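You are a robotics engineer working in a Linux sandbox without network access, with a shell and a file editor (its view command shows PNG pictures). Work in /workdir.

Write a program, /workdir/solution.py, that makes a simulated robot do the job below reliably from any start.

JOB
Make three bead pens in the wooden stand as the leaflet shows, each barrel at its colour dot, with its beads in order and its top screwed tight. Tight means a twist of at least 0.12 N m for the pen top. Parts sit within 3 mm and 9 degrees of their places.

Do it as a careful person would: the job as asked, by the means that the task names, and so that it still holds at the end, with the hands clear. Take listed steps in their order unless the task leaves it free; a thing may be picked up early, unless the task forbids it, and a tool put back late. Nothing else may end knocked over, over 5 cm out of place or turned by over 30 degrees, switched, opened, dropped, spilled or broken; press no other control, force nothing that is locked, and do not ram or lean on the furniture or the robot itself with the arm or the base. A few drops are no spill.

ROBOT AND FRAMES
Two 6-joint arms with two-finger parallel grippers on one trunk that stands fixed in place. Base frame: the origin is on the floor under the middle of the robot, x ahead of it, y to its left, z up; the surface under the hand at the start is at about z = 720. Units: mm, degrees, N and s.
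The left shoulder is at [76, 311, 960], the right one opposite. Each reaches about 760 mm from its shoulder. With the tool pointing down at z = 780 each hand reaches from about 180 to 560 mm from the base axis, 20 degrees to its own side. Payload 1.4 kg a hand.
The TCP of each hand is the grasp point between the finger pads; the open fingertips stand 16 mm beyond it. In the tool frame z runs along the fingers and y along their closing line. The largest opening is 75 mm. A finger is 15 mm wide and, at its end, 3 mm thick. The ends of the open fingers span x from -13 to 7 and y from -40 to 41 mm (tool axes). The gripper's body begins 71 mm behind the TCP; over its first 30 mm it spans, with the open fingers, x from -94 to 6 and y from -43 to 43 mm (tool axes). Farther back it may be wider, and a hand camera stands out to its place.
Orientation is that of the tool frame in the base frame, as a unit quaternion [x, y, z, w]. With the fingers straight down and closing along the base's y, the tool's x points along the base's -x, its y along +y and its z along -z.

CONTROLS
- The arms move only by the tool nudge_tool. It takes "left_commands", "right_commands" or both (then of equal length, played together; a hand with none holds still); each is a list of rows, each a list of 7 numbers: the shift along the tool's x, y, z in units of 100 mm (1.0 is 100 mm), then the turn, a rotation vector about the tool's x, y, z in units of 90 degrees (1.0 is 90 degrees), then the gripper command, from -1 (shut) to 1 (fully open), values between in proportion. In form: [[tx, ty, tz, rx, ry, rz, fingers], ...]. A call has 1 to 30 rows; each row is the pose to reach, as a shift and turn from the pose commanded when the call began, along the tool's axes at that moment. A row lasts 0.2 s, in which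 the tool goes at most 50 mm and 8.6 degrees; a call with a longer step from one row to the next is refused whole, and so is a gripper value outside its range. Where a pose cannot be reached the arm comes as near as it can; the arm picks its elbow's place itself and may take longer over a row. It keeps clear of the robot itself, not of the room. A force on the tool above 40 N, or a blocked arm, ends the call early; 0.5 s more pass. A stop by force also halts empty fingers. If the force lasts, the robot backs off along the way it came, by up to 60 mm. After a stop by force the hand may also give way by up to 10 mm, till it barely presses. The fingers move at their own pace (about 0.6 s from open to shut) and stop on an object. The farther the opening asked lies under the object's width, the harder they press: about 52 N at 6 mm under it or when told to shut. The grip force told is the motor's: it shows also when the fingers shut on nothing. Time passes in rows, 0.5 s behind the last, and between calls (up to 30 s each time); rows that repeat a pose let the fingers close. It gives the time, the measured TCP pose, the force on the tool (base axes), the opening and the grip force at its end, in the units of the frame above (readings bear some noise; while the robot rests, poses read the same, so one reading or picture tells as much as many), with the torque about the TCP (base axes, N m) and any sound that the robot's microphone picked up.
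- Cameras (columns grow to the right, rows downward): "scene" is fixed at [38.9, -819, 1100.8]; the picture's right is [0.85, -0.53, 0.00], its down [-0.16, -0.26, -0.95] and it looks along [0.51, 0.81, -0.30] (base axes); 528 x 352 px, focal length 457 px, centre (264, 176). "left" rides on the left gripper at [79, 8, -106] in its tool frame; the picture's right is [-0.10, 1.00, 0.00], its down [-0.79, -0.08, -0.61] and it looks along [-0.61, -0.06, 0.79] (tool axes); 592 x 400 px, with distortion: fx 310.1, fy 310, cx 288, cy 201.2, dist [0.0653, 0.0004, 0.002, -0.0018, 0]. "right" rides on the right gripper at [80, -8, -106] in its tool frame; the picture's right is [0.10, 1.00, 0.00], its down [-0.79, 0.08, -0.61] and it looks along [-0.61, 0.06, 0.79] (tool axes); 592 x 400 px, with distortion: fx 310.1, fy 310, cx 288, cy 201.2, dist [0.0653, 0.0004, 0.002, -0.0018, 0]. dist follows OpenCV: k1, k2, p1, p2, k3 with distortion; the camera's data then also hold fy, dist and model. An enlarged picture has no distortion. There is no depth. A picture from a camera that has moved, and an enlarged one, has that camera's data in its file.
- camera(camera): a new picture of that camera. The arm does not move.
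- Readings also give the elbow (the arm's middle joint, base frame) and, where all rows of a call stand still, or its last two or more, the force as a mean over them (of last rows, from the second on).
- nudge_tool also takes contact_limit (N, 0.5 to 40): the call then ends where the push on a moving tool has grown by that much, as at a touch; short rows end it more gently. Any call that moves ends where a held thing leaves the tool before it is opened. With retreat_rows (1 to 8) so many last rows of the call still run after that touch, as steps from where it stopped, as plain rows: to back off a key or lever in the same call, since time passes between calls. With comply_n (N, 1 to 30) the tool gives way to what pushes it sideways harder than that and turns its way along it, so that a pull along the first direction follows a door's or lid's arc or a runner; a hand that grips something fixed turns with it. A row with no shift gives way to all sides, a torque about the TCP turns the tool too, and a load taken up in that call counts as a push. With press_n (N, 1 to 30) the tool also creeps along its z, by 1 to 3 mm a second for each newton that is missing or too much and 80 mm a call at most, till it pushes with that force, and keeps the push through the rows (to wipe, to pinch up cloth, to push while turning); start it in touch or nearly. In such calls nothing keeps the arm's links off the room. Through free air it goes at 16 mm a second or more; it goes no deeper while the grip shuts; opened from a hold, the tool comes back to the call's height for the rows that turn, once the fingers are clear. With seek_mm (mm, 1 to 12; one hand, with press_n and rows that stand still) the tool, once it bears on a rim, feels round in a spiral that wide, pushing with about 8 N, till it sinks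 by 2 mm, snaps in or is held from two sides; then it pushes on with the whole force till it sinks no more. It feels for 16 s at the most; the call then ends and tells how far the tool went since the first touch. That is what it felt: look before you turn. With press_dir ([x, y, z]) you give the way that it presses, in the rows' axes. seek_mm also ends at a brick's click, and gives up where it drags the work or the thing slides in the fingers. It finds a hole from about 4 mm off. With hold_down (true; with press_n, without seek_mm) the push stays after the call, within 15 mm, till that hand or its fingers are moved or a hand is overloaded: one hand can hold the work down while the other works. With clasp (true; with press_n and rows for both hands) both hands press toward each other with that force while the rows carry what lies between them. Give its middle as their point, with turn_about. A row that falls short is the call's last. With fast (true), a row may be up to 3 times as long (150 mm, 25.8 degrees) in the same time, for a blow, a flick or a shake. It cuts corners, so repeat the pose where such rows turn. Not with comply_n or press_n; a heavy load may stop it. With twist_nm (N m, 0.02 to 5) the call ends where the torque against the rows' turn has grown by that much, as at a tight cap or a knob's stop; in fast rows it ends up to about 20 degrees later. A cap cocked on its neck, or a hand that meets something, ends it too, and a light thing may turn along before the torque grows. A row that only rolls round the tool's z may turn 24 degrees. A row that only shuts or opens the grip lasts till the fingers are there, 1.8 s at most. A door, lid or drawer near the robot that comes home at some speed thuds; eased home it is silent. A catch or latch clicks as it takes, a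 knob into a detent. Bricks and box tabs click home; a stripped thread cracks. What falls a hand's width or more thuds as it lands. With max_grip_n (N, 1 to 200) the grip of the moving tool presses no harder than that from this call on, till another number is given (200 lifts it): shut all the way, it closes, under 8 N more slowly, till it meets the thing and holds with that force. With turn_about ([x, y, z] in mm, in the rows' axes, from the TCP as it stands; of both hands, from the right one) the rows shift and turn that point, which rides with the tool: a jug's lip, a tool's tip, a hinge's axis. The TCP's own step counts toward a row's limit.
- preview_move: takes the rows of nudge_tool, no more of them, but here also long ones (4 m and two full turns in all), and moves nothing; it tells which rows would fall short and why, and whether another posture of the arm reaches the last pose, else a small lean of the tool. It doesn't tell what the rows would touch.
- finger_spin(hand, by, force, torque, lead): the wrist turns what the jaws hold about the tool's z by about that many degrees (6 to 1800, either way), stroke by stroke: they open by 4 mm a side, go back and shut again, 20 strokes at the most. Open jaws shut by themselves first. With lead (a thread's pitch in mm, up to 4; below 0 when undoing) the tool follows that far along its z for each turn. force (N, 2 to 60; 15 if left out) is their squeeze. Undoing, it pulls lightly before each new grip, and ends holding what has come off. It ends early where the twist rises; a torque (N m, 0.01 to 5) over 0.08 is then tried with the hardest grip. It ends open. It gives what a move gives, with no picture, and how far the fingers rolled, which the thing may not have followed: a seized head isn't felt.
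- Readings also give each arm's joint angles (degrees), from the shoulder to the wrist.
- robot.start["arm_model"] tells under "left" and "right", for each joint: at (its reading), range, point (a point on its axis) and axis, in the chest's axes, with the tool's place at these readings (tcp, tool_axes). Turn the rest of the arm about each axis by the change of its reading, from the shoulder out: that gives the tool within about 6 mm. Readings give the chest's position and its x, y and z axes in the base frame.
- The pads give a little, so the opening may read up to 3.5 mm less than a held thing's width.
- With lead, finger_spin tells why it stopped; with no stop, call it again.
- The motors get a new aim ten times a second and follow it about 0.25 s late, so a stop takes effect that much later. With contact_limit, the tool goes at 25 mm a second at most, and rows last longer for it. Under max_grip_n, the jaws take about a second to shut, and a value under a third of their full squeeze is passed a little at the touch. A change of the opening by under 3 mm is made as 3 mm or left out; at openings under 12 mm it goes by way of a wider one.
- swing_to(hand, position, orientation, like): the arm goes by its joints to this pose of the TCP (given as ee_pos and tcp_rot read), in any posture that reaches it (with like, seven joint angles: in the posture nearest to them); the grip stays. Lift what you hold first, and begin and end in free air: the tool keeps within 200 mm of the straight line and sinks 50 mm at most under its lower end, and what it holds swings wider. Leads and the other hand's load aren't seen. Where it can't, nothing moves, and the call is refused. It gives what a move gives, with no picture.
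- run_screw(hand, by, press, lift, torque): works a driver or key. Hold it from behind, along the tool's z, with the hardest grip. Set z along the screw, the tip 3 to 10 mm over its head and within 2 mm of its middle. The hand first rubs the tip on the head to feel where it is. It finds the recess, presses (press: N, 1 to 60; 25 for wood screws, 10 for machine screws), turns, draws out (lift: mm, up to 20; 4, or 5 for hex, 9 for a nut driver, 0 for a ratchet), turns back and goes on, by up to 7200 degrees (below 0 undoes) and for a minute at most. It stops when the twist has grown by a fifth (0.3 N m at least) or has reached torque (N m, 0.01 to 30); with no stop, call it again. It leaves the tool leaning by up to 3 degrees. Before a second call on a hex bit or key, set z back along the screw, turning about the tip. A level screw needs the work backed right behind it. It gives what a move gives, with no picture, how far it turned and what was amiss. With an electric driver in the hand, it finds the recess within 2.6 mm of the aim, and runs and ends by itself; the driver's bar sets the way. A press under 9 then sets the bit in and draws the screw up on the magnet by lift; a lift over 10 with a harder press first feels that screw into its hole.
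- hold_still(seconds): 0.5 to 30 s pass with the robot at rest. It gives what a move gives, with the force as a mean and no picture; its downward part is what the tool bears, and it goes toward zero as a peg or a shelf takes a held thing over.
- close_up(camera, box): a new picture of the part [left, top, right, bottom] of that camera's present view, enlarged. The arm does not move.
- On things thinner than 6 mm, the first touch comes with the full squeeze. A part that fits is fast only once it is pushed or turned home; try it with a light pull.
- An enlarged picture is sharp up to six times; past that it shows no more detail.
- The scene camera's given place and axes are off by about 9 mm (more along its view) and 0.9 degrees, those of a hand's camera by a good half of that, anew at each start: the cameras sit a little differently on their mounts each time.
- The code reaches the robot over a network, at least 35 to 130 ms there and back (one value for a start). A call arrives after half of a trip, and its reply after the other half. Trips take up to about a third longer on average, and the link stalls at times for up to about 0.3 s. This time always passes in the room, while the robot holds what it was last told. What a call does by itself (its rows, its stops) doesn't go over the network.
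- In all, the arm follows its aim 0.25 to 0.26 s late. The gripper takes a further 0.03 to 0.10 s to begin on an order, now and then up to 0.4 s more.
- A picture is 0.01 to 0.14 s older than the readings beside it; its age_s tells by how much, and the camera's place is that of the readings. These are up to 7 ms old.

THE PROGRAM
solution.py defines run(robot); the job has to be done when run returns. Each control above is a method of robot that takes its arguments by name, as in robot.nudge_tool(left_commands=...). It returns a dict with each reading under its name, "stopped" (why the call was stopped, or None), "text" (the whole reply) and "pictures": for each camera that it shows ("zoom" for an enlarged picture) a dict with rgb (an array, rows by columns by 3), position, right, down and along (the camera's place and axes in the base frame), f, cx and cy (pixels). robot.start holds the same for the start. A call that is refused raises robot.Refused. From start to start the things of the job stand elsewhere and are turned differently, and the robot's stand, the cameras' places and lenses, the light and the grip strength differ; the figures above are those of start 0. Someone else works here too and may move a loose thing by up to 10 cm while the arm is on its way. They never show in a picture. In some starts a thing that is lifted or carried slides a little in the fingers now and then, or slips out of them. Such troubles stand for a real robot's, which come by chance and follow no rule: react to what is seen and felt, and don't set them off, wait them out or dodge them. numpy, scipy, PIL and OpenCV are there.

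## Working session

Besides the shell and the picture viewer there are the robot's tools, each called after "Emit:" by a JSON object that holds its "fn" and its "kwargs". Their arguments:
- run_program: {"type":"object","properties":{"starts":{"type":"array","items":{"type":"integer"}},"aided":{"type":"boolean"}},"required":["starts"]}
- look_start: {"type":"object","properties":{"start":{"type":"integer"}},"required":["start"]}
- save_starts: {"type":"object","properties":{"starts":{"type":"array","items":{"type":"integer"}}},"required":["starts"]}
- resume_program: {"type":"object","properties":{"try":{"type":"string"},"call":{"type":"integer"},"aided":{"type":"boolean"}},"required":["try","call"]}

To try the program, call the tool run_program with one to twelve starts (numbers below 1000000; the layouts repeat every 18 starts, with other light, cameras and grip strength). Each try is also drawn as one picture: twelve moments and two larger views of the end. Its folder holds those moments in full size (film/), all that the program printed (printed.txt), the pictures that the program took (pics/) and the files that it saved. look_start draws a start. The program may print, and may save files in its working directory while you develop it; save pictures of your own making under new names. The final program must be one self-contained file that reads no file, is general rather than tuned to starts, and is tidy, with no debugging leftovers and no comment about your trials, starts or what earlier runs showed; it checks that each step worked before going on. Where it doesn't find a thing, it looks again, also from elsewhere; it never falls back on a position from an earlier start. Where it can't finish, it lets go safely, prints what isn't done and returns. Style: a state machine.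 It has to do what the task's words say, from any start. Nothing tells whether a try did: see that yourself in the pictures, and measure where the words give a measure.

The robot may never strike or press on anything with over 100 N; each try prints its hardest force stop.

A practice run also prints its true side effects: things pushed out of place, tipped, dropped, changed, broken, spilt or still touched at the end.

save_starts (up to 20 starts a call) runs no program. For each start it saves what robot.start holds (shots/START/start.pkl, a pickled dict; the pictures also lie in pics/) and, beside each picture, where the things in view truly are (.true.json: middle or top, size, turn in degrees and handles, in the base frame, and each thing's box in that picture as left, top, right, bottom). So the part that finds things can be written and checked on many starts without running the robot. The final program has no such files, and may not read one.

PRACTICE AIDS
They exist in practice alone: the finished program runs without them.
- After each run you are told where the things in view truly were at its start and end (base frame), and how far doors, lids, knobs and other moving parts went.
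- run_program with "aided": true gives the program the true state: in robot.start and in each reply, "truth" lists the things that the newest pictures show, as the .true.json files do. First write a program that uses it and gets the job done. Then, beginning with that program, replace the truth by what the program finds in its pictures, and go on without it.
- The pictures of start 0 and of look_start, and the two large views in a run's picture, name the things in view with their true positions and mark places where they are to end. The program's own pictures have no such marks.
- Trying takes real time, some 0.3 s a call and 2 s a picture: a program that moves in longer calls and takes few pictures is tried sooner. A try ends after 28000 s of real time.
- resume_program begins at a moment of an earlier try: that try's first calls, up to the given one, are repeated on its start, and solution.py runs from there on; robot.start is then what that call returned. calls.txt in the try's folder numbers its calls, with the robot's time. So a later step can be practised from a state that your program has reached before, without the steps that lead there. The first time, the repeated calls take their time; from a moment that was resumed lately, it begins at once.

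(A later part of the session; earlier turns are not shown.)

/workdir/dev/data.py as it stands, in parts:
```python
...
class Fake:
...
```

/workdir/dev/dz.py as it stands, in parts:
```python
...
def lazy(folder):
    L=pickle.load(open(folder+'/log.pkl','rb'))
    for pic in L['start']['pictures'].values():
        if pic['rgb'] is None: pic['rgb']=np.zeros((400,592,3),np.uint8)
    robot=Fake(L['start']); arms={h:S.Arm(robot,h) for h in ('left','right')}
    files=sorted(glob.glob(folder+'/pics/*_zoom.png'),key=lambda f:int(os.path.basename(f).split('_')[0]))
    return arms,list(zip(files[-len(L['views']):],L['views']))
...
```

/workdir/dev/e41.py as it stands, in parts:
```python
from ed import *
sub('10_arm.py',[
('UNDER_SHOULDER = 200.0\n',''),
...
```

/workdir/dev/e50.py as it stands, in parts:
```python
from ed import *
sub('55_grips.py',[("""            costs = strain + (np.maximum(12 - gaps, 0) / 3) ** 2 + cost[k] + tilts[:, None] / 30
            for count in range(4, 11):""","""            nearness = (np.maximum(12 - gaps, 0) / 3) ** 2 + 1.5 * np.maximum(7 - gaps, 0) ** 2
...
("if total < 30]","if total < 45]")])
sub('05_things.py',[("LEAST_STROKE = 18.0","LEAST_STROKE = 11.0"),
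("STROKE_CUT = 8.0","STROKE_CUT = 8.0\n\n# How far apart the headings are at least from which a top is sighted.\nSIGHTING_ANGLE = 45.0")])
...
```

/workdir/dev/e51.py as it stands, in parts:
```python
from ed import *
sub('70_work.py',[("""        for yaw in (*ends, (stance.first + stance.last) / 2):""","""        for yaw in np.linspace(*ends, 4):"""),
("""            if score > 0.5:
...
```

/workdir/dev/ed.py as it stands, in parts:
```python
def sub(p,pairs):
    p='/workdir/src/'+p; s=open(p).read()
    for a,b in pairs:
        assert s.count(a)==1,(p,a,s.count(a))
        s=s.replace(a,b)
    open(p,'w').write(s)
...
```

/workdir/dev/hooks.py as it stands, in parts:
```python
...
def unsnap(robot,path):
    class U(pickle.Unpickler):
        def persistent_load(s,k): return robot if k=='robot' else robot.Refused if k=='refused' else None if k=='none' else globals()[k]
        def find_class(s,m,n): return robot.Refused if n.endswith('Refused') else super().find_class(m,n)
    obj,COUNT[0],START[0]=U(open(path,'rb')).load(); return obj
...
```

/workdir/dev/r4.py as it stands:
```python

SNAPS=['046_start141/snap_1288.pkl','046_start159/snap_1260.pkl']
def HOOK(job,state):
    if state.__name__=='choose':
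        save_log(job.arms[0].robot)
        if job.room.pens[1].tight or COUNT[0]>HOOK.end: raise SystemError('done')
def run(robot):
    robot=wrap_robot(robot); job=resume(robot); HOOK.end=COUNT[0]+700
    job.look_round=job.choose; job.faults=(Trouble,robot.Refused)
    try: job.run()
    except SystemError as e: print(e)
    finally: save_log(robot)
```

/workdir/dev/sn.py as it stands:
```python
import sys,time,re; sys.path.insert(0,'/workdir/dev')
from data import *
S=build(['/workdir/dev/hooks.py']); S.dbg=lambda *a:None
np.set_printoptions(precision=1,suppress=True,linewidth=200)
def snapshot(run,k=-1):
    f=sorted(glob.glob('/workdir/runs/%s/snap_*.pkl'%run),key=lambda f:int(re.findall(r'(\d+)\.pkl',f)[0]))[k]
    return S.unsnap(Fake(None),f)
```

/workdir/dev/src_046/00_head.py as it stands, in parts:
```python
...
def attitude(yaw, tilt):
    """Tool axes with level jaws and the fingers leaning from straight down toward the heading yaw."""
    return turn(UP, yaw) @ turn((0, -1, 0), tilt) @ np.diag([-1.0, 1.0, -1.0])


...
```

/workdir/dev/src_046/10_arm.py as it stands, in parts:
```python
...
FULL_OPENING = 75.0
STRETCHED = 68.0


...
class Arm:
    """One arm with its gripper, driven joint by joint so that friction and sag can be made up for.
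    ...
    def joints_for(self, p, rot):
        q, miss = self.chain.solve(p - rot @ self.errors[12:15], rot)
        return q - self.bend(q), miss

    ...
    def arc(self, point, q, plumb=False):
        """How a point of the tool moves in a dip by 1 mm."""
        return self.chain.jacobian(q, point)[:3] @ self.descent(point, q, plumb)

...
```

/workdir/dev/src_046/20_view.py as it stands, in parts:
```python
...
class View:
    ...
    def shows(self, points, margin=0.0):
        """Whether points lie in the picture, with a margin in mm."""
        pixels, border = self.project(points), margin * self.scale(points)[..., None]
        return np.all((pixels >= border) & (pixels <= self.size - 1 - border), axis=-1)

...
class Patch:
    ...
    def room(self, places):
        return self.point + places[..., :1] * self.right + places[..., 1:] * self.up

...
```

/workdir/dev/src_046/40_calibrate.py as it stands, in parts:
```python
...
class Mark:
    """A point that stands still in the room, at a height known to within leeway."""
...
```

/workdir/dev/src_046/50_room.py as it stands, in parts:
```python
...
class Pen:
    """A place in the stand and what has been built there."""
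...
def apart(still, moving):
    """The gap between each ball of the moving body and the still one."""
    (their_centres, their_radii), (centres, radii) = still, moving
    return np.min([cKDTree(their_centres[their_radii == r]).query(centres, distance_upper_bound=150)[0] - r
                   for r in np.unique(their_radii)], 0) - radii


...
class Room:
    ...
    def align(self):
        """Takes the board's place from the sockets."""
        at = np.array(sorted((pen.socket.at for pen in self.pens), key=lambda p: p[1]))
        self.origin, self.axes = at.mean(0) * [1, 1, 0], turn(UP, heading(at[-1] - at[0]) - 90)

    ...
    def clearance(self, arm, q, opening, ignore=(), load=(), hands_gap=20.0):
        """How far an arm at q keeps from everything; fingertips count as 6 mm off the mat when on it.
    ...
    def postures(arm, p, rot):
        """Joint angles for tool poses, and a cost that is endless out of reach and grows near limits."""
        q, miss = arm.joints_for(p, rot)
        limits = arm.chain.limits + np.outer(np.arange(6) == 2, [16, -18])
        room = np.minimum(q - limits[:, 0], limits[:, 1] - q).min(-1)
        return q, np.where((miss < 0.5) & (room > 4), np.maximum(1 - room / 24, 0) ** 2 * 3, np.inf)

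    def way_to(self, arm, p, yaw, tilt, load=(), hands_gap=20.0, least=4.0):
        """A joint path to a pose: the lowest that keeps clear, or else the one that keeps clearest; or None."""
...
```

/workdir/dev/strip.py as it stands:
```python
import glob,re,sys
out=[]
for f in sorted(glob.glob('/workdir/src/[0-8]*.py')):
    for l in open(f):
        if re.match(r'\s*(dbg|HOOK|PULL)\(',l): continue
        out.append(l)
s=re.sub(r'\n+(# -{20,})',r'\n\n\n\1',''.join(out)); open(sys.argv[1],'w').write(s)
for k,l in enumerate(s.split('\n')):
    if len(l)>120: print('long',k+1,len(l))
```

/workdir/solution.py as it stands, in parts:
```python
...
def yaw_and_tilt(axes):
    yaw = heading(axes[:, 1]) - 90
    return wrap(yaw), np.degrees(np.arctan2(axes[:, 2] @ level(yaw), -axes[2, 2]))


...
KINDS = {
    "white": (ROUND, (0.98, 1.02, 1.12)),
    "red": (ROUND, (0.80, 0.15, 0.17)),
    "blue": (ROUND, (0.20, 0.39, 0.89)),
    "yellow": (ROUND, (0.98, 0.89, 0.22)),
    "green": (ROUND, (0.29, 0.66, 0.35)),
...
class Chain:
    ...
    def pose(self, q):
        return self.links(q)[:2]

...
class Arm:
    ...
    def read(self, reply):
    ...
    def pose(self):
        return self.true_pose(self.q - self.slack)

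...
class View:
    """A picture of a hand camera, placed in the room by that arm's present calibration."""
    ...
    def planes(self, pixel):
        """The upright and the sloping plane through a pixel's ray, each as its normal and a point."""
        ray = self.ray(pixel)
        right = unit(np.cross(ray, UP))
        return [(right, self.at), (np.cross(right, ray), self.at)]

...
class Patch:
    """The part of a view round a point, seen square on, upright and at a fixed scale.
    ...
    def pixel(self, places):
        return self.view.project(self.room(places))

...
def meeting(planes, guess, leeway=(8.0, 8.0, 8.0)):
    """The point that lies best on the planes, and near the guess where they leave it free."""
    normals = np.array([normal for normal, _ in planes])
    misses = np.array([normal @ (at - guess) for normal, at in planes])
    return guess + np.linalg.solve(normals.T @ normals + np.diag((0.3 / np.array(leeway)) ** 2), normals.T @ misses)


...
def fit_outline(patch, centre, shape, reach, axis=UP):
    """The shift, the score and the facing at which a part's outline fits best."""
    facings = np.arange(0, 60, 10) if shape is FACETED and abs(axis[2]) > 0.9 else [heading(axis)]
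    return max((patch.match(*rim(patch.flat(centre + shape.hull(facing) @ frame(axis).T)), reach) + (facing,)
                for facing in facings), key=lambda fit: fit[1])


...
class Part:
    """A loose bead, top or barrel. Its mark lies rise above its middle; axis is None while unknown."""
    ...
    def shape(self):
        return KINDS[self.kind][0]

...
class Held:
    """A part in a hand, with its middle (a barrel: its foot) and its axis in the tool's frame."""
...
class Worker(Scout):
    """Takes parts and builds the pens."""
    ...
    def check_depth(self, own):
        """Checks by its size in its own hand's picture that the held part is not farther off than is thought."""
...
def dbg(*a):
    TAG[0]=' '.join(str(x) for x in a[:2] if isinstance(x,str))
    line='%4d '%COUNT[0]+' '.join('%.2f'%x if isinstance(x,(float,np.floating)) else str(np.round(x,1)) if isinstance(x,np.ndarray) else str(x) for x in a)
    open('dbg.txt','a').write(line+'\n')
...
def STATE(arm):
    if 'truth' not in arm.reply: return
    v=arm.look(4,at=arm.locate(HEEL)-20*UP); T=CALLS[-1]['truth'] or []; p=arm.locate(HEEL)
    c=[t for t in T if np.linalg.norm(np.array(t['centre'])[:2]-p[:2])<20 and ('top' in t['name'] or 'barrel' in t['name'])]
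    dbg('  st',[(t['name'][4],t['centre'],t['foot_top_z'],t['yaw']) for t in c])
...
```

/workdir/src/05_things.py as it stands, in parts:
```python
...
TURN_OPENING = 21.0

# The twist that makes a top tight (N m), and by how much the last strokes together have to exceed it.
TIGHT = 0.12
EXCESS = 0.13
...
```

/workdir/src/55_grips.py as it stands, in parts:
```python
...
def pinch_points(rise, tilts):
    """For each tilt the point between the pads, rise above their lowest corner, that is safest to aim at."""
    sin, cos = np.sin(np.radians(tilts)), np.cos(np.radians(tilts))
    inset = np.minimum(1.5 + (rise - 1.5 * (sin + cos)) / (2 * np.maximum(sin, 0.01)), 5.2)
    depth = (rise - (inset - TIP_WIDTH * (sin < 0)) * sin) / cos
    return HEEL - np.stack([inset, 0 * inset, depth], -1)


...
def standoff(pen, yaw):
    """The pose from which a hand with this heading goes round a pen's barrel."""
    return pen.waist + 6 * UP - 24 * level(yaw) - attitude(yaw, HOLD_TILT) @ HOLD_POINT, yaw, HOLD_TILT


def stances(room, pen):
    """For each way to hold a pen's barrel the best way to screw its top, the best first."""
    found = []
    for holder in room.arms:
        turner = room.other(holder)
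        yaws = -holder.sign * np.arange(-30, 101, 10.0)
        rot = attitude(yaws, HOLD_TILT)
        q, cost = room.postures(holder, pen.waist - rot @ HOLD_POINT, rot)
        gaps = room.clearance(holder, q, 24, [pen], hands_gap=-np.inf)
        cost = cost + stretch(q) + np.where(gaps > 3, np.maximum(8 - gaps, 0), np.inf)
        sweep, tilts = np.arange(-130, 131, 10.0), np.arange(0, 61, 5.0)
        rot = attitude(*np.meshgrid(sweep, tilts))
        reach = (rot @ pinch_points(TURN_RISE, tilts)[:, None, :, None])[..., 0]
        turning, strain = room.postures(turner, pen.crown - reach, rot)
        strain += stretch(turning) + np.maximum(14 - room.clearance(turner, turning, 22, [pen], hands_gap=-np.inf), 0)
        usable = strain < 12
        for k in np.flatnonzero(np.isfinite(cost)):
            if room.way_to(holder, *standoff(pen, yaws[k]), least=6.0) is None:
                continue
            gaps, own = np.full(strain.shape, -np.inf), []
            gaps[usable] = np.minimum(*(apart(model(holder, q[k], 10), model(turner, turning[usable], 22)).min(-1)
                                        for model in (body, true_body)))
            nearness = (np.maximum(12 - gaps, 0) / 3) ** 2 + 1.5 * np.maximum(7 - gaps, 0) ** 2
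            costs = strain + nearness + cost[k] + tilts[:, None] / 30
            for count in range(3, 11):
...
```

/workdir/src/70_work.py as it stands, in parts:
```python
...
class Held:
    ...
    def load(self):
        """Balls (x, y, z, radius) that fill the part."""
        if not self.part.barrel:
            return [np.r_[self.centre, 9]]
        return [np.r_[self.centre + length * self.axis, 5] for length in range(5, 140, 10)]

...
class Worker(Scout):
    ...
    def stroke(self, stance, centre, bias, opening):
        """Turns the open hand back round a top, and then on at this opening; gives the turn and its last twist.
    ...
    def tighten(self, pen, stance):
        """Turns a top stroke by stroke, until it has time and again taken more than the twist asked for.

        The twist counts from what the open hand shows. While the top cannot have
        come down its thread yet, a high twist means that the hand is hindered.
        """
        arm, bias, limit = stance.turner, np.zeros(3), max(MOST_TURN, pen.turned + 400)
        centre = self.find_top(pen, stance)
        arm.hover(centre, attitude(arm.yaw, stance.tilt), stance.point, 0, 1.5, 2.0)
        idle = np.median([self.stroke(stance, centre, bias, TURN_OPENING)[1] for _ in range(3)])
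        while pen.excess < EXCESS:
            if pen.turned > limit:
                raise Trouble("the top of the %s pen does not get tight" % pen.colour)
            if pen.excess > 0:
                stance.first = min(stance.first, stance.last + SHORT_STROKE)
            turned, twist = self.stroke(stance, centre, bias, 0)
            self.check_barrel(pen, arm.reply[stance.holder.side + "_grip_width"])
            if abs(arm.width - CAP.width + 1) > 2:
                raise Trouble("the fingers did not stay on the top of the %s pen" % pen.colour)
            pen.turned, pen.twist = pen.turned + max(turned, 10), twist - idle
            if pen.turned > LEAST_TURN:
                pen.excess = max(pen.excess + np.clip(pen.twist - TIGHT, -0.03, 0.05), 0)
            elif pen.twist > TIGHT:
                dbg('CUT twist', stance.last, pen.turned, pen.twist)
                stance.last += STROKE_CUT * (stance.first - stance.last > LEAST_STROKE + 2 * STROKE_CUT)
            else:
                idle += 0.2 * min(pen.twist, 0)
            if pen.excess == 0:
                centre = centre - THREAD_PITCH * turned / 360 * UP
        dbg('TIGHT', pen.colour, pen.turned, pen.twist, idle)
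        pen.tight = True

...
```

```bash
cd /workdir/dev; cat > e52.py <<'EOF'
from ed import *
sub('55_grips.py',[("""        usable = strain < 12
""","""        strain += (np.maximum(SAGGING - turning[..., 2], 0) / 2) ** 2
        usable = strain < 16
""")])
sub('10_arm.py',[("STRETCHED = 68.0\n","\n# Elbow angles under which an arm no longer moves finely, and no longer keeps to an arc.\nSTRETCHED = 68.0\nSAGGING = 52.0\n")])
sub('05_things.py',[("""# The twist that makes a top tight (N m), and by how much the last strokes together have to exceed it.
""","""# The twist that a loose top takes (N m), that which makes it tight, and by how much the last strokes together exceed that.
LOOSE = 0.03
""".replace("# The twist that a loose top takes (N m), that which makes it tight, and by how much the last strokes together exceed that.","# The twist of a loose top and of a tight one (N m), and by how much the last strokes together have to exceed it."))])
sub('70_work.py',[("""        idle = np.median([self.stroke(stance, centre, bias, TURN_OPENING)[1] for _ in range(3)])
""","""        idle = [self.stroke(stance, centre, bias, TURN_OPENING)[1] for _ in range(3)]
"""),("twist - idle\n","twist - np.median(idle)\n"),
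("idle += 0.2 * min(pen.twist, 0)","idle.append(twist - LOOSE)"),
("pen.twist, idle)","pen.twist, np.median(idle))"),
("""        The twist counts from what the open hand shows. While the top cannot have
        come down its thread yet, a high twist means that the hand is hindered.""","""        The twist counts from what the joints' friction shows with the hand open or the top loose.
        While the top cannot have come down its thread yet, a high twist means that the hand is hindered.""")])
EOF
python3 e52.py; cat > st5.py <<'EOF'
import sys; sys.path.insert(0,'/workdir/dev')
from sn import *
M=[0]; S.dbg=lambda *a: M.__setitem__(0,a[1])
def show(room,pen):
    out=[]
    for m,a in zip(*(lambda c:(M[0],c))(S.stances(room,pen)[:4])):
        rot=S.attitude(a.yaw,S.HOLD_TILT); q=a.holder.joints_for(pen.waist-rot@S.HOLD_POINT,rot)[0]
        rot=S.attitude(np.linspace(a.first,a.last,10),a.tilt); t=a.turner.joints_for(pen.crown-rot@a.point,rot)[0]
        out.append('%s%4d t%2d %4d..%4d m%4.1f g%d/%d e%d'%(a.holder.side[0],a.yaw,a.tilt,a.first,a.last,m,*(S.apart(f(a.holder,q,10),f(a.turner,t,22)).min() for f in (S.true_body,S.body)),t[:,2].min()))
    print(pen.socket.at[:2],' | '.join(out),flush=True)
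for f in ('046_start141/snap_1288','046_start159/snap_1260'):
    j=S.unsnap(Fake(None),'/workdir/runs/%s.pkl'%f); show(j.room,j.room.pens[1])
j=snapshot('035_start44'); room=j.room; room.parts=[]; room.tried=[]
for a in j.arms: a.errors=S.Arm.USUAL_ERRORS.copy()
for x,y in((465,50),(465,-50),(515,-100),(515,-50),(515,0),(515,100),(565,50)):
    room.pens=[S.Pen(c,S.Mark([x,y+(1-i)*70,765],1),True,5) for i,c in enumerate(S.LEAFLET)]; room.align(); show(room,room.pens[1])
EOF
python3 st5.py; python3 - <<'EOF'
import glob,json
for n in range(18):
    T={tuple(t['centre']) for f in glob.glob('/workdir/shots/%d/pics/*.true.json'%n) for t in json.load(open(f))['things'] if 'stand' in t['name']}
    print(n,T,end='; ')
EOF
```

```text
[569.9  57.7] r  40 t45  -60.. -80 m15.0 g7/6 e53 | r  30 t60  -70.. -90 m18.2 g7/5 e51 | l -30 t60   80..  60 m21.9 g4/5 e58 | r  20 t60  -70.. -90 m24.9 g4/4 e51
[570.   58.9] l -30 t60   80..  60 m25.7 g4/4 e58 | r  30 t50  -60.. -80 m39.0 g3/3 e59
[465  50] r -20 t10   20.. -60 m 3.2 g10/9 e52 | r -10 t10   30.. -50 m 3.4 g10/9 e52 | r  30 t35  -70..-110 m 6.0 g8/8 e61 | r  20 t35  -80..-110 m 7.1 g8/8 e61
[465 -50] l  20 t10   60.. -20 m 3.2 g10/9 e52 | l  10 t10   50.. -30 m 3.4 g10/9 e52 | l -30 t35  110..  70 m 6.0 g8/8 e61 | l -20 t35  110..  80 m 7.1 g8/8 e61
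[ 515 -100] l -30 t40  100..  70 m 8.2 g8/7 e54 | l -20 t40  100..  80 m 9.8 g8/7 e54 | r  30 t60  -70.. -90 m10.2 g7/7 e62 | l  20 t15   60..  30 m10.6 g8/9 e50
[515 -50] l -30 t60  100..  80 m 8.7 g11/11 e58 | r  30 t60  -70..-100 m 8.8 g7/8 e50 | l -20 t55  100..  80 m10.4 g7/7 e56 | r  20 t60  -80..-100 m10.4 g7/8 e50
[515   0] r  30 t60  -70..-100 m 8.7 g7/7 e56 | l -30 t60  100..  70 m 8.8 g7/7 e56 | r  20 t60  -80..-100 m10.4 g7/7 e56 | l -20 t60  100..  80 m10.4 g7/7 e56
[515 100] r  30 t40  -70..-100 m 8.2 g8/7 e53 | r  20 t40  -80..-100 m 9.8 g8/7 e53 | l -30 t60   90..  70 m10.2 g7/7 e62 | r  40 t40  -60..-100 m11.9 g8/7 e53
[565  50] r  30 t60  -70.. -90 m11.7 g7/6 e53 | r  40 t60  -70.. -90 m14.3 g11/11 e53 | l -40 t60   80..  60 m14.9 g7/7 e63 | r  20 t60  -70.. -90 m24.6 g4/4 e53
0 set(); 1 set(); 2 set(); 3 set(); 4 set(); 5 set(); 6 set(); 7 set(); 8 set(); 9 set(); 10 set(); 11 set(); 12 set(); 13 set(); 14 set(); 15 set(); 16 set(); 17 set(); 
```

```bash
cd /workdir/dev; cat > /tmp/q.py <<'EOF'
import sys; sys.path.insert(0,'/workdir/dev')
from sn import *
for f in ('046_start141/snap_1288','046_start159/snap_1260'):
  j=S.unsnap(Fake(None),'/workdir/runs/%s.pkl'%f); room=j.room; pen=room.pens[1]; print([p.socket.at for p in room.pens],[p.layers for p in room.pens])
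  L,R=sorted(j.arms,key=lambda a:a.side)
  for holder,ys in ((R,np.arange(25,51,5.)),(L,-np.arange(25,51,5.))):
    rot=S.attitude(ys,S.HOLD_TILT); q,cost=room.postures(holder,pen.waist-rot@S.HOLD_POINT,rot)
    print(holder.side,ys,'clear',room.clearance(holder,q,24,[pen],hands_gap=-np.inf),'elbow',q[:,2],[room.way_to(holder,*S.standoff(pen,y),least=6.0) is not None for y in ys])
    print('   standoff',[round(float(room.clearance(holder,holder.joints_for(S.standoff(pen,y)[0],S.attitude(y,71))[0],30,hands_gap=-np.inf)),1) for y in ys])
  sweep=np.arange(-95,-54,5.)
  for tilt in (40,45,50,55,60):
    rot=S.attitude(sweep,tilt+0*sweep); t,miss=L.joints_for(pen.crown-rot@S.pinch_points(S.TURN_RISE,tilt),rot); print(tilt,t[:,2].round())
EOF
python3 /tmp/q.py
```

```text
[array([569.3, 127.7, 765. ]), array([569.9,  57.7, 765.1]), array([570.1, -12.3, 765.2])] [5, 5, 5]
right [25. 30. 35. 40. 45. 50.] clear [ 8.4  8.4  7.1  3.3 -0.8 -5.3] elbow [96.7 97.5 97.8 97.5 96.8 95.4] [True, True, True, True, True, True]
   standoff [14.6, 14.4, 11.7, 6.2, 0.1, -5.9]
left [-25. -30. -35. -40. -45. -50.] clear [ 8.4  8.4  6.5  2.7 -1.4 -5.9] elbow [116.4 116.2 115.5 114.4 112.8 110.7] [True, True, True, True, True, True]
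   standoff [14.4, 14.4, 10.9, 5.3, -0.7, -6.7]
40 [27. 14. 35. 45. 52. 58. 63. 67. 70.]
45 [26. 30. 44. 54. 61. 66. 71. 75. 78.]
50 [13. 39. 52. 61. 68. 74. 78. 82. 85.]
55 [21. 46. 58. 67. 74. 80. 85. 89. 92.]
60 [31. 51. 64. 73. 80. 86. 90. 94. 98.]
[array([569.8, 128.9, 765. ]), array([570. ,  58.9, 765. ]), array([570.8, -11.1, 765.2])] [1, 5, 5]
right [25. 30. 35. 40. 45. 50.] clear [ 8.3  8.3  7.5  3.7 -0.4 -4.9] elbow [96.1 96.9 97.2 96.9 96.1 94.8] [True, True, False, False, False, False]
   standoff [14.4, 14.3, 12.2, 6.8, 0.8, -5.3]
left [-25. -30. -35. -40. -45. -50.] clear [ 8.3  8.3  6.8  3.  -1.1 -5.6] elbow [116.  115.7 115.  113.8 112.2 110. ] [True, True, True, True, True, True]
   standoff [14.3, 14.3, 11.3, 5.7, -0.3, -6.3]
40 [27. 11. 33. 44. 51. 57. 62. 66. 69.]
45 [28. 27. 43. 52. 60. 65. 70. 74. 77.]
50 [ 9. 37. 50. 60. 67. 73. 77. 81. 85.]
55 [14. 44. 57. 66. 73. 79. 84. 88. 91.]
60 [28. 50. 62. 71. 79. 85. 89. 93. 97.]
```

```bash
cd /workdir/dev; python3 - <<'EOF'
from ed import *
sub('55_grips.py',[("np.where(gaps > 3, np.maximum(8 - gaps, 0), np.inf)","np.where(gaps > 2, np.maximum(8 - gaps, 0), np.inf)")])
EOF
cd ..; ./b.sh dev/hooks.py dev/r4.py
```

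```text
(no output)
```

Emit:
{"fn": "resume_program", "kwargs": {"try": "046_start141", "call": 1287}}

```text
start 141: the program ran to its end; ended at 2248 s after 385 calls; force stops 0; side effects: none; picture: runs/048_start141/film.png
truly, at the start (base frame, mm): pen barrel middle [645.0, -270.0, 796.0], turned -90.0 degrees; round bead middle [492.0, 311.0, 733.0], turned -36.0 degrees; faceted bead middle [452.0, -251.0, 733.0], turned -105.0 degrees; flat bead middle [456.0, 385.0, 730.0], turned -131.0 degrees; round bead middle [619.0, 206.0, 733.0], turned 37.0 degrees; pen barrel middle [645.0, -170.0, 796.0], turned -90.0 degrees; round bead middle [416.0, -194.0, 733.0], turned -42.0 degrees; flat bead middle [455.0, 240.0, 730.0], turned -90.0 degrees; round bead middle [623.0, 339.0, 733.0], turned 72.0 degrees; faceted bead middle [491.0, 266.0, 733.0], turned -67.0 degrees; pen barrel middle [645.0, -220.0, 796.0], turned -90.0 degrees; faceted bead middle [455.0, 295.0, 733.0], turned -90.0 degrees; round bead middle [565.0, 324.0, 733.0], turned 37.0 degrees; round bead middle [464.0, -361.0, 733.0], turned 148.0 degrees; flat bead middle [521.0, 369.0, 730.0], turned -139.0 degrees; pen top middle [421.0, 86.0, 733.0], turned 73.0 degrees
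truly, at the end (base frame, mm): pen barrel middle [565.0, 123.0, 802.0], turned -79.0 degrees; round bead middle [564.0, 48.0, 845.0], turned -106.0 degrees; faceted bead middle [565.0, 125.0, 837.0], turned -60.0 degrees; flat bead middle [564.0, 48.0, 834.0], turned 175.0 degrees; round bead middle [564.0, 125.0, 859.0], turned 63.0 degrees; pen barrel middle [565.0, 49.0, 802.0], turned -38.0 degrees; round bead middle [565.0, 49.0, 823.0], turned -27.0 degrees; flat bead middle [564.0, 125.0, 848.0], turned -115.0 degrees; round bead middle [565.0, 124.0, 823.0], turned 36.0 degrees; faceted bead middle [563.0, 48.0, 859.0], turned -66.0 degrees; pen barrel middle [568.0, -19.0, 802.0], turned -69.0 degrees; faceted bead middle [569.0, -19.0, 823.0], turned -133.0 degrees; round bead middle [570.0, -19.0, 837.0], turned -10.0 degrees; round bead middle [571.0, -19.0, 851.0], turned -163.0 degrees; flat bead middle [571.0, -18.0, 862.0], turned 140.0 degrees; pen top middle [563.0, 47.0, 872.0], turned 38.0 degrees
resumed /workdir/runs/046_start141/snap_1288.pkl
done
```

```bash
cd /workdir; d=$(ls -d runs/*_start141 | tail -1); echo $d; grep -v "STATE\|stroke" $d/dbg.txt | cut -c1-130; grep "stroke" $d/dbg.txt | sed 's/.*\] \([-0-9]*\) M \([-0-9.]*\) .*/\1:\2/' | tr '\n' ' '
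```

```text
runs/048_start141
1289 merit [ 15.   15.1  18.2  21.9  24.9  39.   40.7  50.6  55.   55.5  90.4 149.2 167.  389.7 714.6]
1289 stance right 40.00 45.00 -60.00 -80.00
1296   side 0.86 [ 8.8 -0.5] 0.83 [ 2.2 -1.7]
1299 holder shift [ 6.6  0.9 -0.6] own [ 0.9  0.5 -2.6] [-0.2  0.3 -0.4] 9.40 51.30 [-0.7 -1.4  0.3]
1304   top -80.00 0.69 [1.3 0.4]
1308   top -65.00 0.65 [1.3 0.5]
1312   top -50.00 0.74 [1.7 0.8]
1316   top -35.00 0.69 [2.2 0.4]
1318   centre [-0.8 -1.9  0.2] [ 0.2  0.1 -0.2 -0.1 -0.2  0.4  0.1 -0.4]
1662 TIGHT teal 1559.51 0.18 0.09
1673 check top 0.75 [ 2.3 -0.2] gap 0.21
20:0.09 20:0.08 20:0.10 20:0.15 20:0.10 19:0.13 20:0.11 20:0.10 20:0.12 20:0.15 20:0.14 20:0.10 20:0.15 20:0.13 20:0.08 20:0.08 20:0.12 20:0.11 20:0.16 20:0.11 20:0.12 20:0.13 20:0.10 20:0.11 20:0.14 19:0.11 20:0.14 19:0.12 20:0.09 20:0.09 20:0.15 20:0.13 20:0.10 19:0.11 20:0.13 20:0.12 20:0.12 20:0.16 20:0.11 20:0.11 20:0.10 20:0.10 20:0.14 20:0.13 20:0.12 20:0.14 20:0.14 20:0.13 20:0.12 20:0.16 20:0.10 19:0.11 20:0.11 19:0.09 20:0.10 20:0.12 20:0.10 20:0.14 20:0.16 19:0.14 20:0.14 20:0.11 19:0.10 20:0.12 20:0.15 20:0.14 20:0.10 20:0.09 20:0.13 19:0.12 20:0.15 20:0.12 20:0.16 20:0.14 20:0.14 20:0.16 20:0.19 20:0.22 20:0.22 20:0.26 19:0.27 19:0.27 
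```

```bash
cd /workdir/dev; ls -d ../runs/04[7-9]* ../runs/05* 2>/dev/null; cp -r ../src src_048; python3 strip.py /workdir/solution.py; python3 lint.py; cd ..; python3 -m py_compile solution.py; wc -l solution.py; grep -n "dbg\|HOOK\|PULL\|open(" solution.py; diff dev/final_A.py solution.py
```

```text
../runs/047_start141
../runs/048_start141
unused ['_'] []
attrs never read []
2771 solution.py
201c201,202
< # The twist that makes a top tight (N m), and by how much the last strokes together have to exceed it.
---
> # The twist of a loose top and of a tight one (N m), and by how much the last strokes together have to exceed it.
> LOOSE = 0.03
205c206
< # How far a top sinks in a turn, how far it is turned at most, and how long a stroke is once the grip may slip.
---
> # How far a top sinks in a turn, and how far it is turned at least and at most.
206a208
> LEAST_TURN = 1350.0
207a210,212
> 
> # How long a stroke is at least, and at most once the grip may slip; and by how much it is cut where it is hindered.
> LEAST_STROKE = 11.0
208a214,217
> STROKE_CUT = 8.0
> 
> # How far apart the headings are at least from which a top is sighted.
> SIGHTING_ANGLE = 45.0
217a227,228
> 
> # Elbow angles under which an arm no longer moves finely, and no longer keeps to an arc.
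218a230
> SAGGING = 52.0
1680c1692
<         cost = cost + stretch(q) + np.where(gaps > 3, np.maximum(8 - gaps, 0), np.inf)
---
>         cost = cost + stretch(q) + np.where(gaps > 2, np.maximum(8 - gaps, 0), np.inf)
1686c1698,1699
<         usable = strain < 12
---
>         strain += (np.maximum(SAGGING - turning[..., 2], 0) / 2) ** 2
>         usable = strain < 16
1693,1694c1706,1708
<             costs = strain + (np.maximum(12 - gaps, 0) / 3) ** 2 + cost[k] + tilts[:, None] / 30
<             for count in range(4, 11):
---
>             nearness = (np.maximum(12 - gaps, 0) / 3) ** 2 + 1.5 * np.maximum(7 - gaps, 0) ** 2
>             costs = strain + nearness + cost[k] + tilts[:, None] / 30
>             for count in range(3, 11):
1700c1714
<     return [stance for total, stance in sorted(found, key=lambda pair: pair[0]) if total < 30]
---
>     return [stance for total, stance in sorted(found, key=lambda pair: pair[0]) if total < 45]
2299a2314,2322
>     def check_depth(self, own):
>         """Checks by its size in its own hand's picture that the held part is not farther off than is thought."""
>         held, arm = self.held, self.held.arm
>         centre, axis = arm.locate(held.centre), arm.pose()[1] @ held.axis
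>         places = centre + np.array([[0], [3], [11]]) * unit(centre - own.at)
>         *near, far = (fit_outline(Patch(own, at, detail=6.0), at, held.part.shape, 2, axis)[1] for at in places)
>         if far > max(near) + 0.06:
>             raise Trouble("the %s part sits too far out in the fingers" % held.part.kind)
> 
2305a2329,2330
>         if not sight.known:
>             self.check_depth(own)
2419c2444
<         arm, rot = stance.holder, attitude(stance.yaw, HOLD_TILT)
---
>         arm, rot, start = stance.holder, attitude(stance.yaw, HOLD_TILT), standoff(pen, stance.yaw)
2421c2446,2447
<         self.travel(arm, *standoff(pen, stance.yaw))
---
>         self.travel(arm, *start)
>         arm.settle(start[0], rot, across=4.5, along=9.0, tries=5)
2439,2440c2465,2469
<         """Where the top's middle is, as seen from the ends and the middle of the turning hand's stroke."""
<         arm, planes, above = stance.turner, [], pen.crown + 22 * UP
---
>         """Where the top's middle is, as seen from several headings along the turning hand's stroke."""
>         arm, sightings, above = stance.turner, [], pen.crown + 22 * UP
>         ends = np.array([stance.last, stance.first])
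>         inner = np.abs(ends - stance.yaw).argmin()
>         ends[inner] += (2 * inner - 1) * max(SIGHTING_ANGLE - np.ptp(ends), 0)
2442,2443c2471
<         start = above - attitude(stance.last, stance.tilt) @ stance.point
<         self.travel(arm, start, stance.last, stance.tilt, hands_gap=0)
---
>         self.travel(arm, above - attitude(ends[0], stance.tilt) @ stance.point, ends[0], stance.tilt, hands_gap=0)
2445c2473
<         for yaw in (stance.last, stance.first, (stance.first + stance.last) / 2):
---
>         for yaw in np.linspace(*ends, 4):
2450,2455c2478,2503
<             if score > 0.48:
<                 planes += view.planes(patch.pixel(shift))
<         if len(planes) < 4:
<             raise Trouble("the top of the %s pen is not to be seen" % pen.colour)
<         centre = meeting(planes, pen.crown, (4, 4, 2))
<         return centre
---
>             if score > 0.5 and not self.room.hidden(view.at, pen.crown, [pen]):
>                 sightings.append((score, view.planes(patch.pixel(shift))))
>         arm.pivot(above, stance.point, (stance.first + stance.last) / 2, stance.tilt)
>         sightings.sort(key=lambda sighting: sighting[0])
>         while len(sightings) > 1:
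>             planes = [plane for _, own in sightings for plane in own]
>             centre = meeting(planes, pen.crown, (4, 4, 2))
>             if all(abs(normal @ (centre - at)) < 3 for normal, at in planes):
>                 return centre
>             sightings.pop(0)
>         raise Trouble("the top of the %s pen is not to be seen" % pen.colour)
> 
>     def wind_back(self, stance, centre, bias):
>         """Turns the open hand back round a top; tells whether it has come in line there."""
>         arm, lag = stance.turner, stance.turner.lag.copy()
>         stance.first = arm.pivot(centre + bias, stance.point, stance.first, stance.tilt, opening=TURN_OPENING)
>         if stance.first - stance.last < LEAST_STROKE:
>             raise Trouble("the %s hand has no room to turn" % arm.side)
>         miss = centre - arm.locate(stance.point)
>         bias += 0.5 * np.clip(miss, -3, 3)
>         if np.hypot(*miss[:2]) < 7:
>             arm.settle(centre, attitude(stance.first, stance.tilt), stance.point, across=2.0, along=1.6, tries=5)
>         in_line = np.linalg.norm(centre - arm.locate(stance.point)) < 5
>         if not in_line:
>             arm.lag = lag
>         return in_line
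2458c2506,2509
<         """Turns the open hand back round a top, and then on at this opening; gives the turn and its last twist."""
---
>         """Turns the open hand back round a top, and then on at this opening; gives the turn and its last twist.
> 
>         The stroke is cut at an end where the hand does not stay in line with the top.
>         """
2460,2464c2511,2513
<         stance.first = arm.pivot(centre + bias, stance.point, stance.first, stance.tilt, opening=TURN_OPENING)
<         bias += 0.5 * np.clip(centre - arm.locate(stance.point), -3, 3)
<         arm.settle(centre, attitude(stance.first, stance.tilt), stance.point, across=2.0, along=1.6, tries=6)
<         if stance.first - stance.last < 18 or np.linalg.norm(centre - arm.locate(stance.point)) > 5:
<             raise Trouble("the %s hand has no room to turn" % arm.side)
---
>         while not self.wind_back(stance, centre, bias):
>             stance.first -= STROKE_CUT
>             arm.pivot(centre, stance.point, stance.last, stance.tilt)
2466a2516,2517
>         if np.hypot(*(centre - arm.locate(stance.point))[:2]) > 7:
>             stance.last += STROKE_CUT
2470c2521,2525
<         """Turns a top stroke by stroke, until it has time and again taken more than the twist asked for."""
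---
>         """Turns a top stroke by stroke, until it has time and again taken more than the twist asked for.
> 
>         The twist counts from what the joints' friction shows with the hand open or the top loose.
>         While the top cannot have come down its thread yet, a high twist means that the hand is hindered.
>         """
2474c2529
<         idle = np.mean([self.stroke(stance, centre, bias, TURN_OPENING)[1] for _ in range(3)])
---
>         idle = [self.stroke(stance, centre, bias, TURN_OPENING)[1] for _ in range(3)]
2484,2485c2539,2545
<             pen.turned, pen.twist = pen.turned + max(turned, 10), twist - idle
<             pen.excess = max(pen.excess + np.clip(pen.twist - TIGHT, -0.03, 0.05), 0)
---
>             pen.turned, pen.twist = pen.turned + max(turned, 10), twist - np.median(idle)
>             if pen.turned > LEAST_TURN:
>                 pen.excess = max(pen.excess + np.clip(pen.twist - TIGHT, -0.03, 0.05), 0)
>             elif pen.twist > TIGHT:
>                 stance.last += STROKE_CUT * (stance.first - stance.last > LEAST_STROKE + 2 * STROKE_CUT)
>             else:
>                 idle.append(twist - LOOSE)
2636c2696,2702
<         self.tighten(self.pen, stance)
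---
>         before = self.pen.turned
>         try:
>             self.tighten(self.pen, stance)
>         except Trouble:
>             # A try that has brought the top well on does not count as a setback.
>             self.tally[self.pen, self.kind] -= int(min(self.pen.turned, LEAST_TURN) > before + 200)
>             raise
```

```bash
cd /workdir/dev; cat > /tmp/q.py <<'EOF'
import sys; sys.path.insert(0,'/workdir/dev')
from sn import *
import types
exec(open('/workdir/dev/dz.py').read().split('D=np')[0].split('from sn import *')[1])
n=0
for folder in ['../runs/046_start%d'%k for k in (159,141,140,143,162,164)]:
    arms,vs=lazy(folder); last=None
    st=[(int(l.split()[0]),l.split()[2],l.split()[4]) for l in open(folder+'/dbg.txt') if ' STATE ' in l]
    for f,v in [(f,v) for f,v in vs if v['tag']=='measure'][::2]:
        s=[x for x in st if x[0]<v['call']][-1]
        if s==last or s[2] not in S.KINDS: continue
        last=s; arm=arms[v['side']]; arm.errors=v['errors']; arm.white=v['white']; arm.q=v['q']; arm.slack=np.zeros(6)
        w=S.View(arm,v['q'],dict(v['pic'],rgb=np.array(Image.open(f).convert('RGB'))))
        p,rot=arm.pose(); shape=S.KINDS[s[2]][0]
        c=p+rot@S.pinch_points(shape.height/2,np.array(S.yaw_and_tilt(rot)[1]))
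        patch=S.Patch(w,c,detail=6.0); shift,score,_=S.fit_outline(patch,c,shape,7); c=S.meeting(w.planes(patch.pixel(shift)),c,(2,2,2))
        me=types.SimpleNamespace(held=S.Held(arm,S.Part(s[2],S.Mark(c,1)),None,rot.T@(c-p),rot.T@S.UP,15.0)); n+=1
        try: S.Worker.check_depth(me,w)
        except S.Trouble as e: print(folder[-12:],v['call'],e)
print(n,'checked')
EOF
python3 /tmp/q.py; cp ../solution.py final_B.py
```

```text
046_start159 383 the pink part sits too far out in the fingers
046_start140 538 the green part sits too far out in the fingers
90 checked
```

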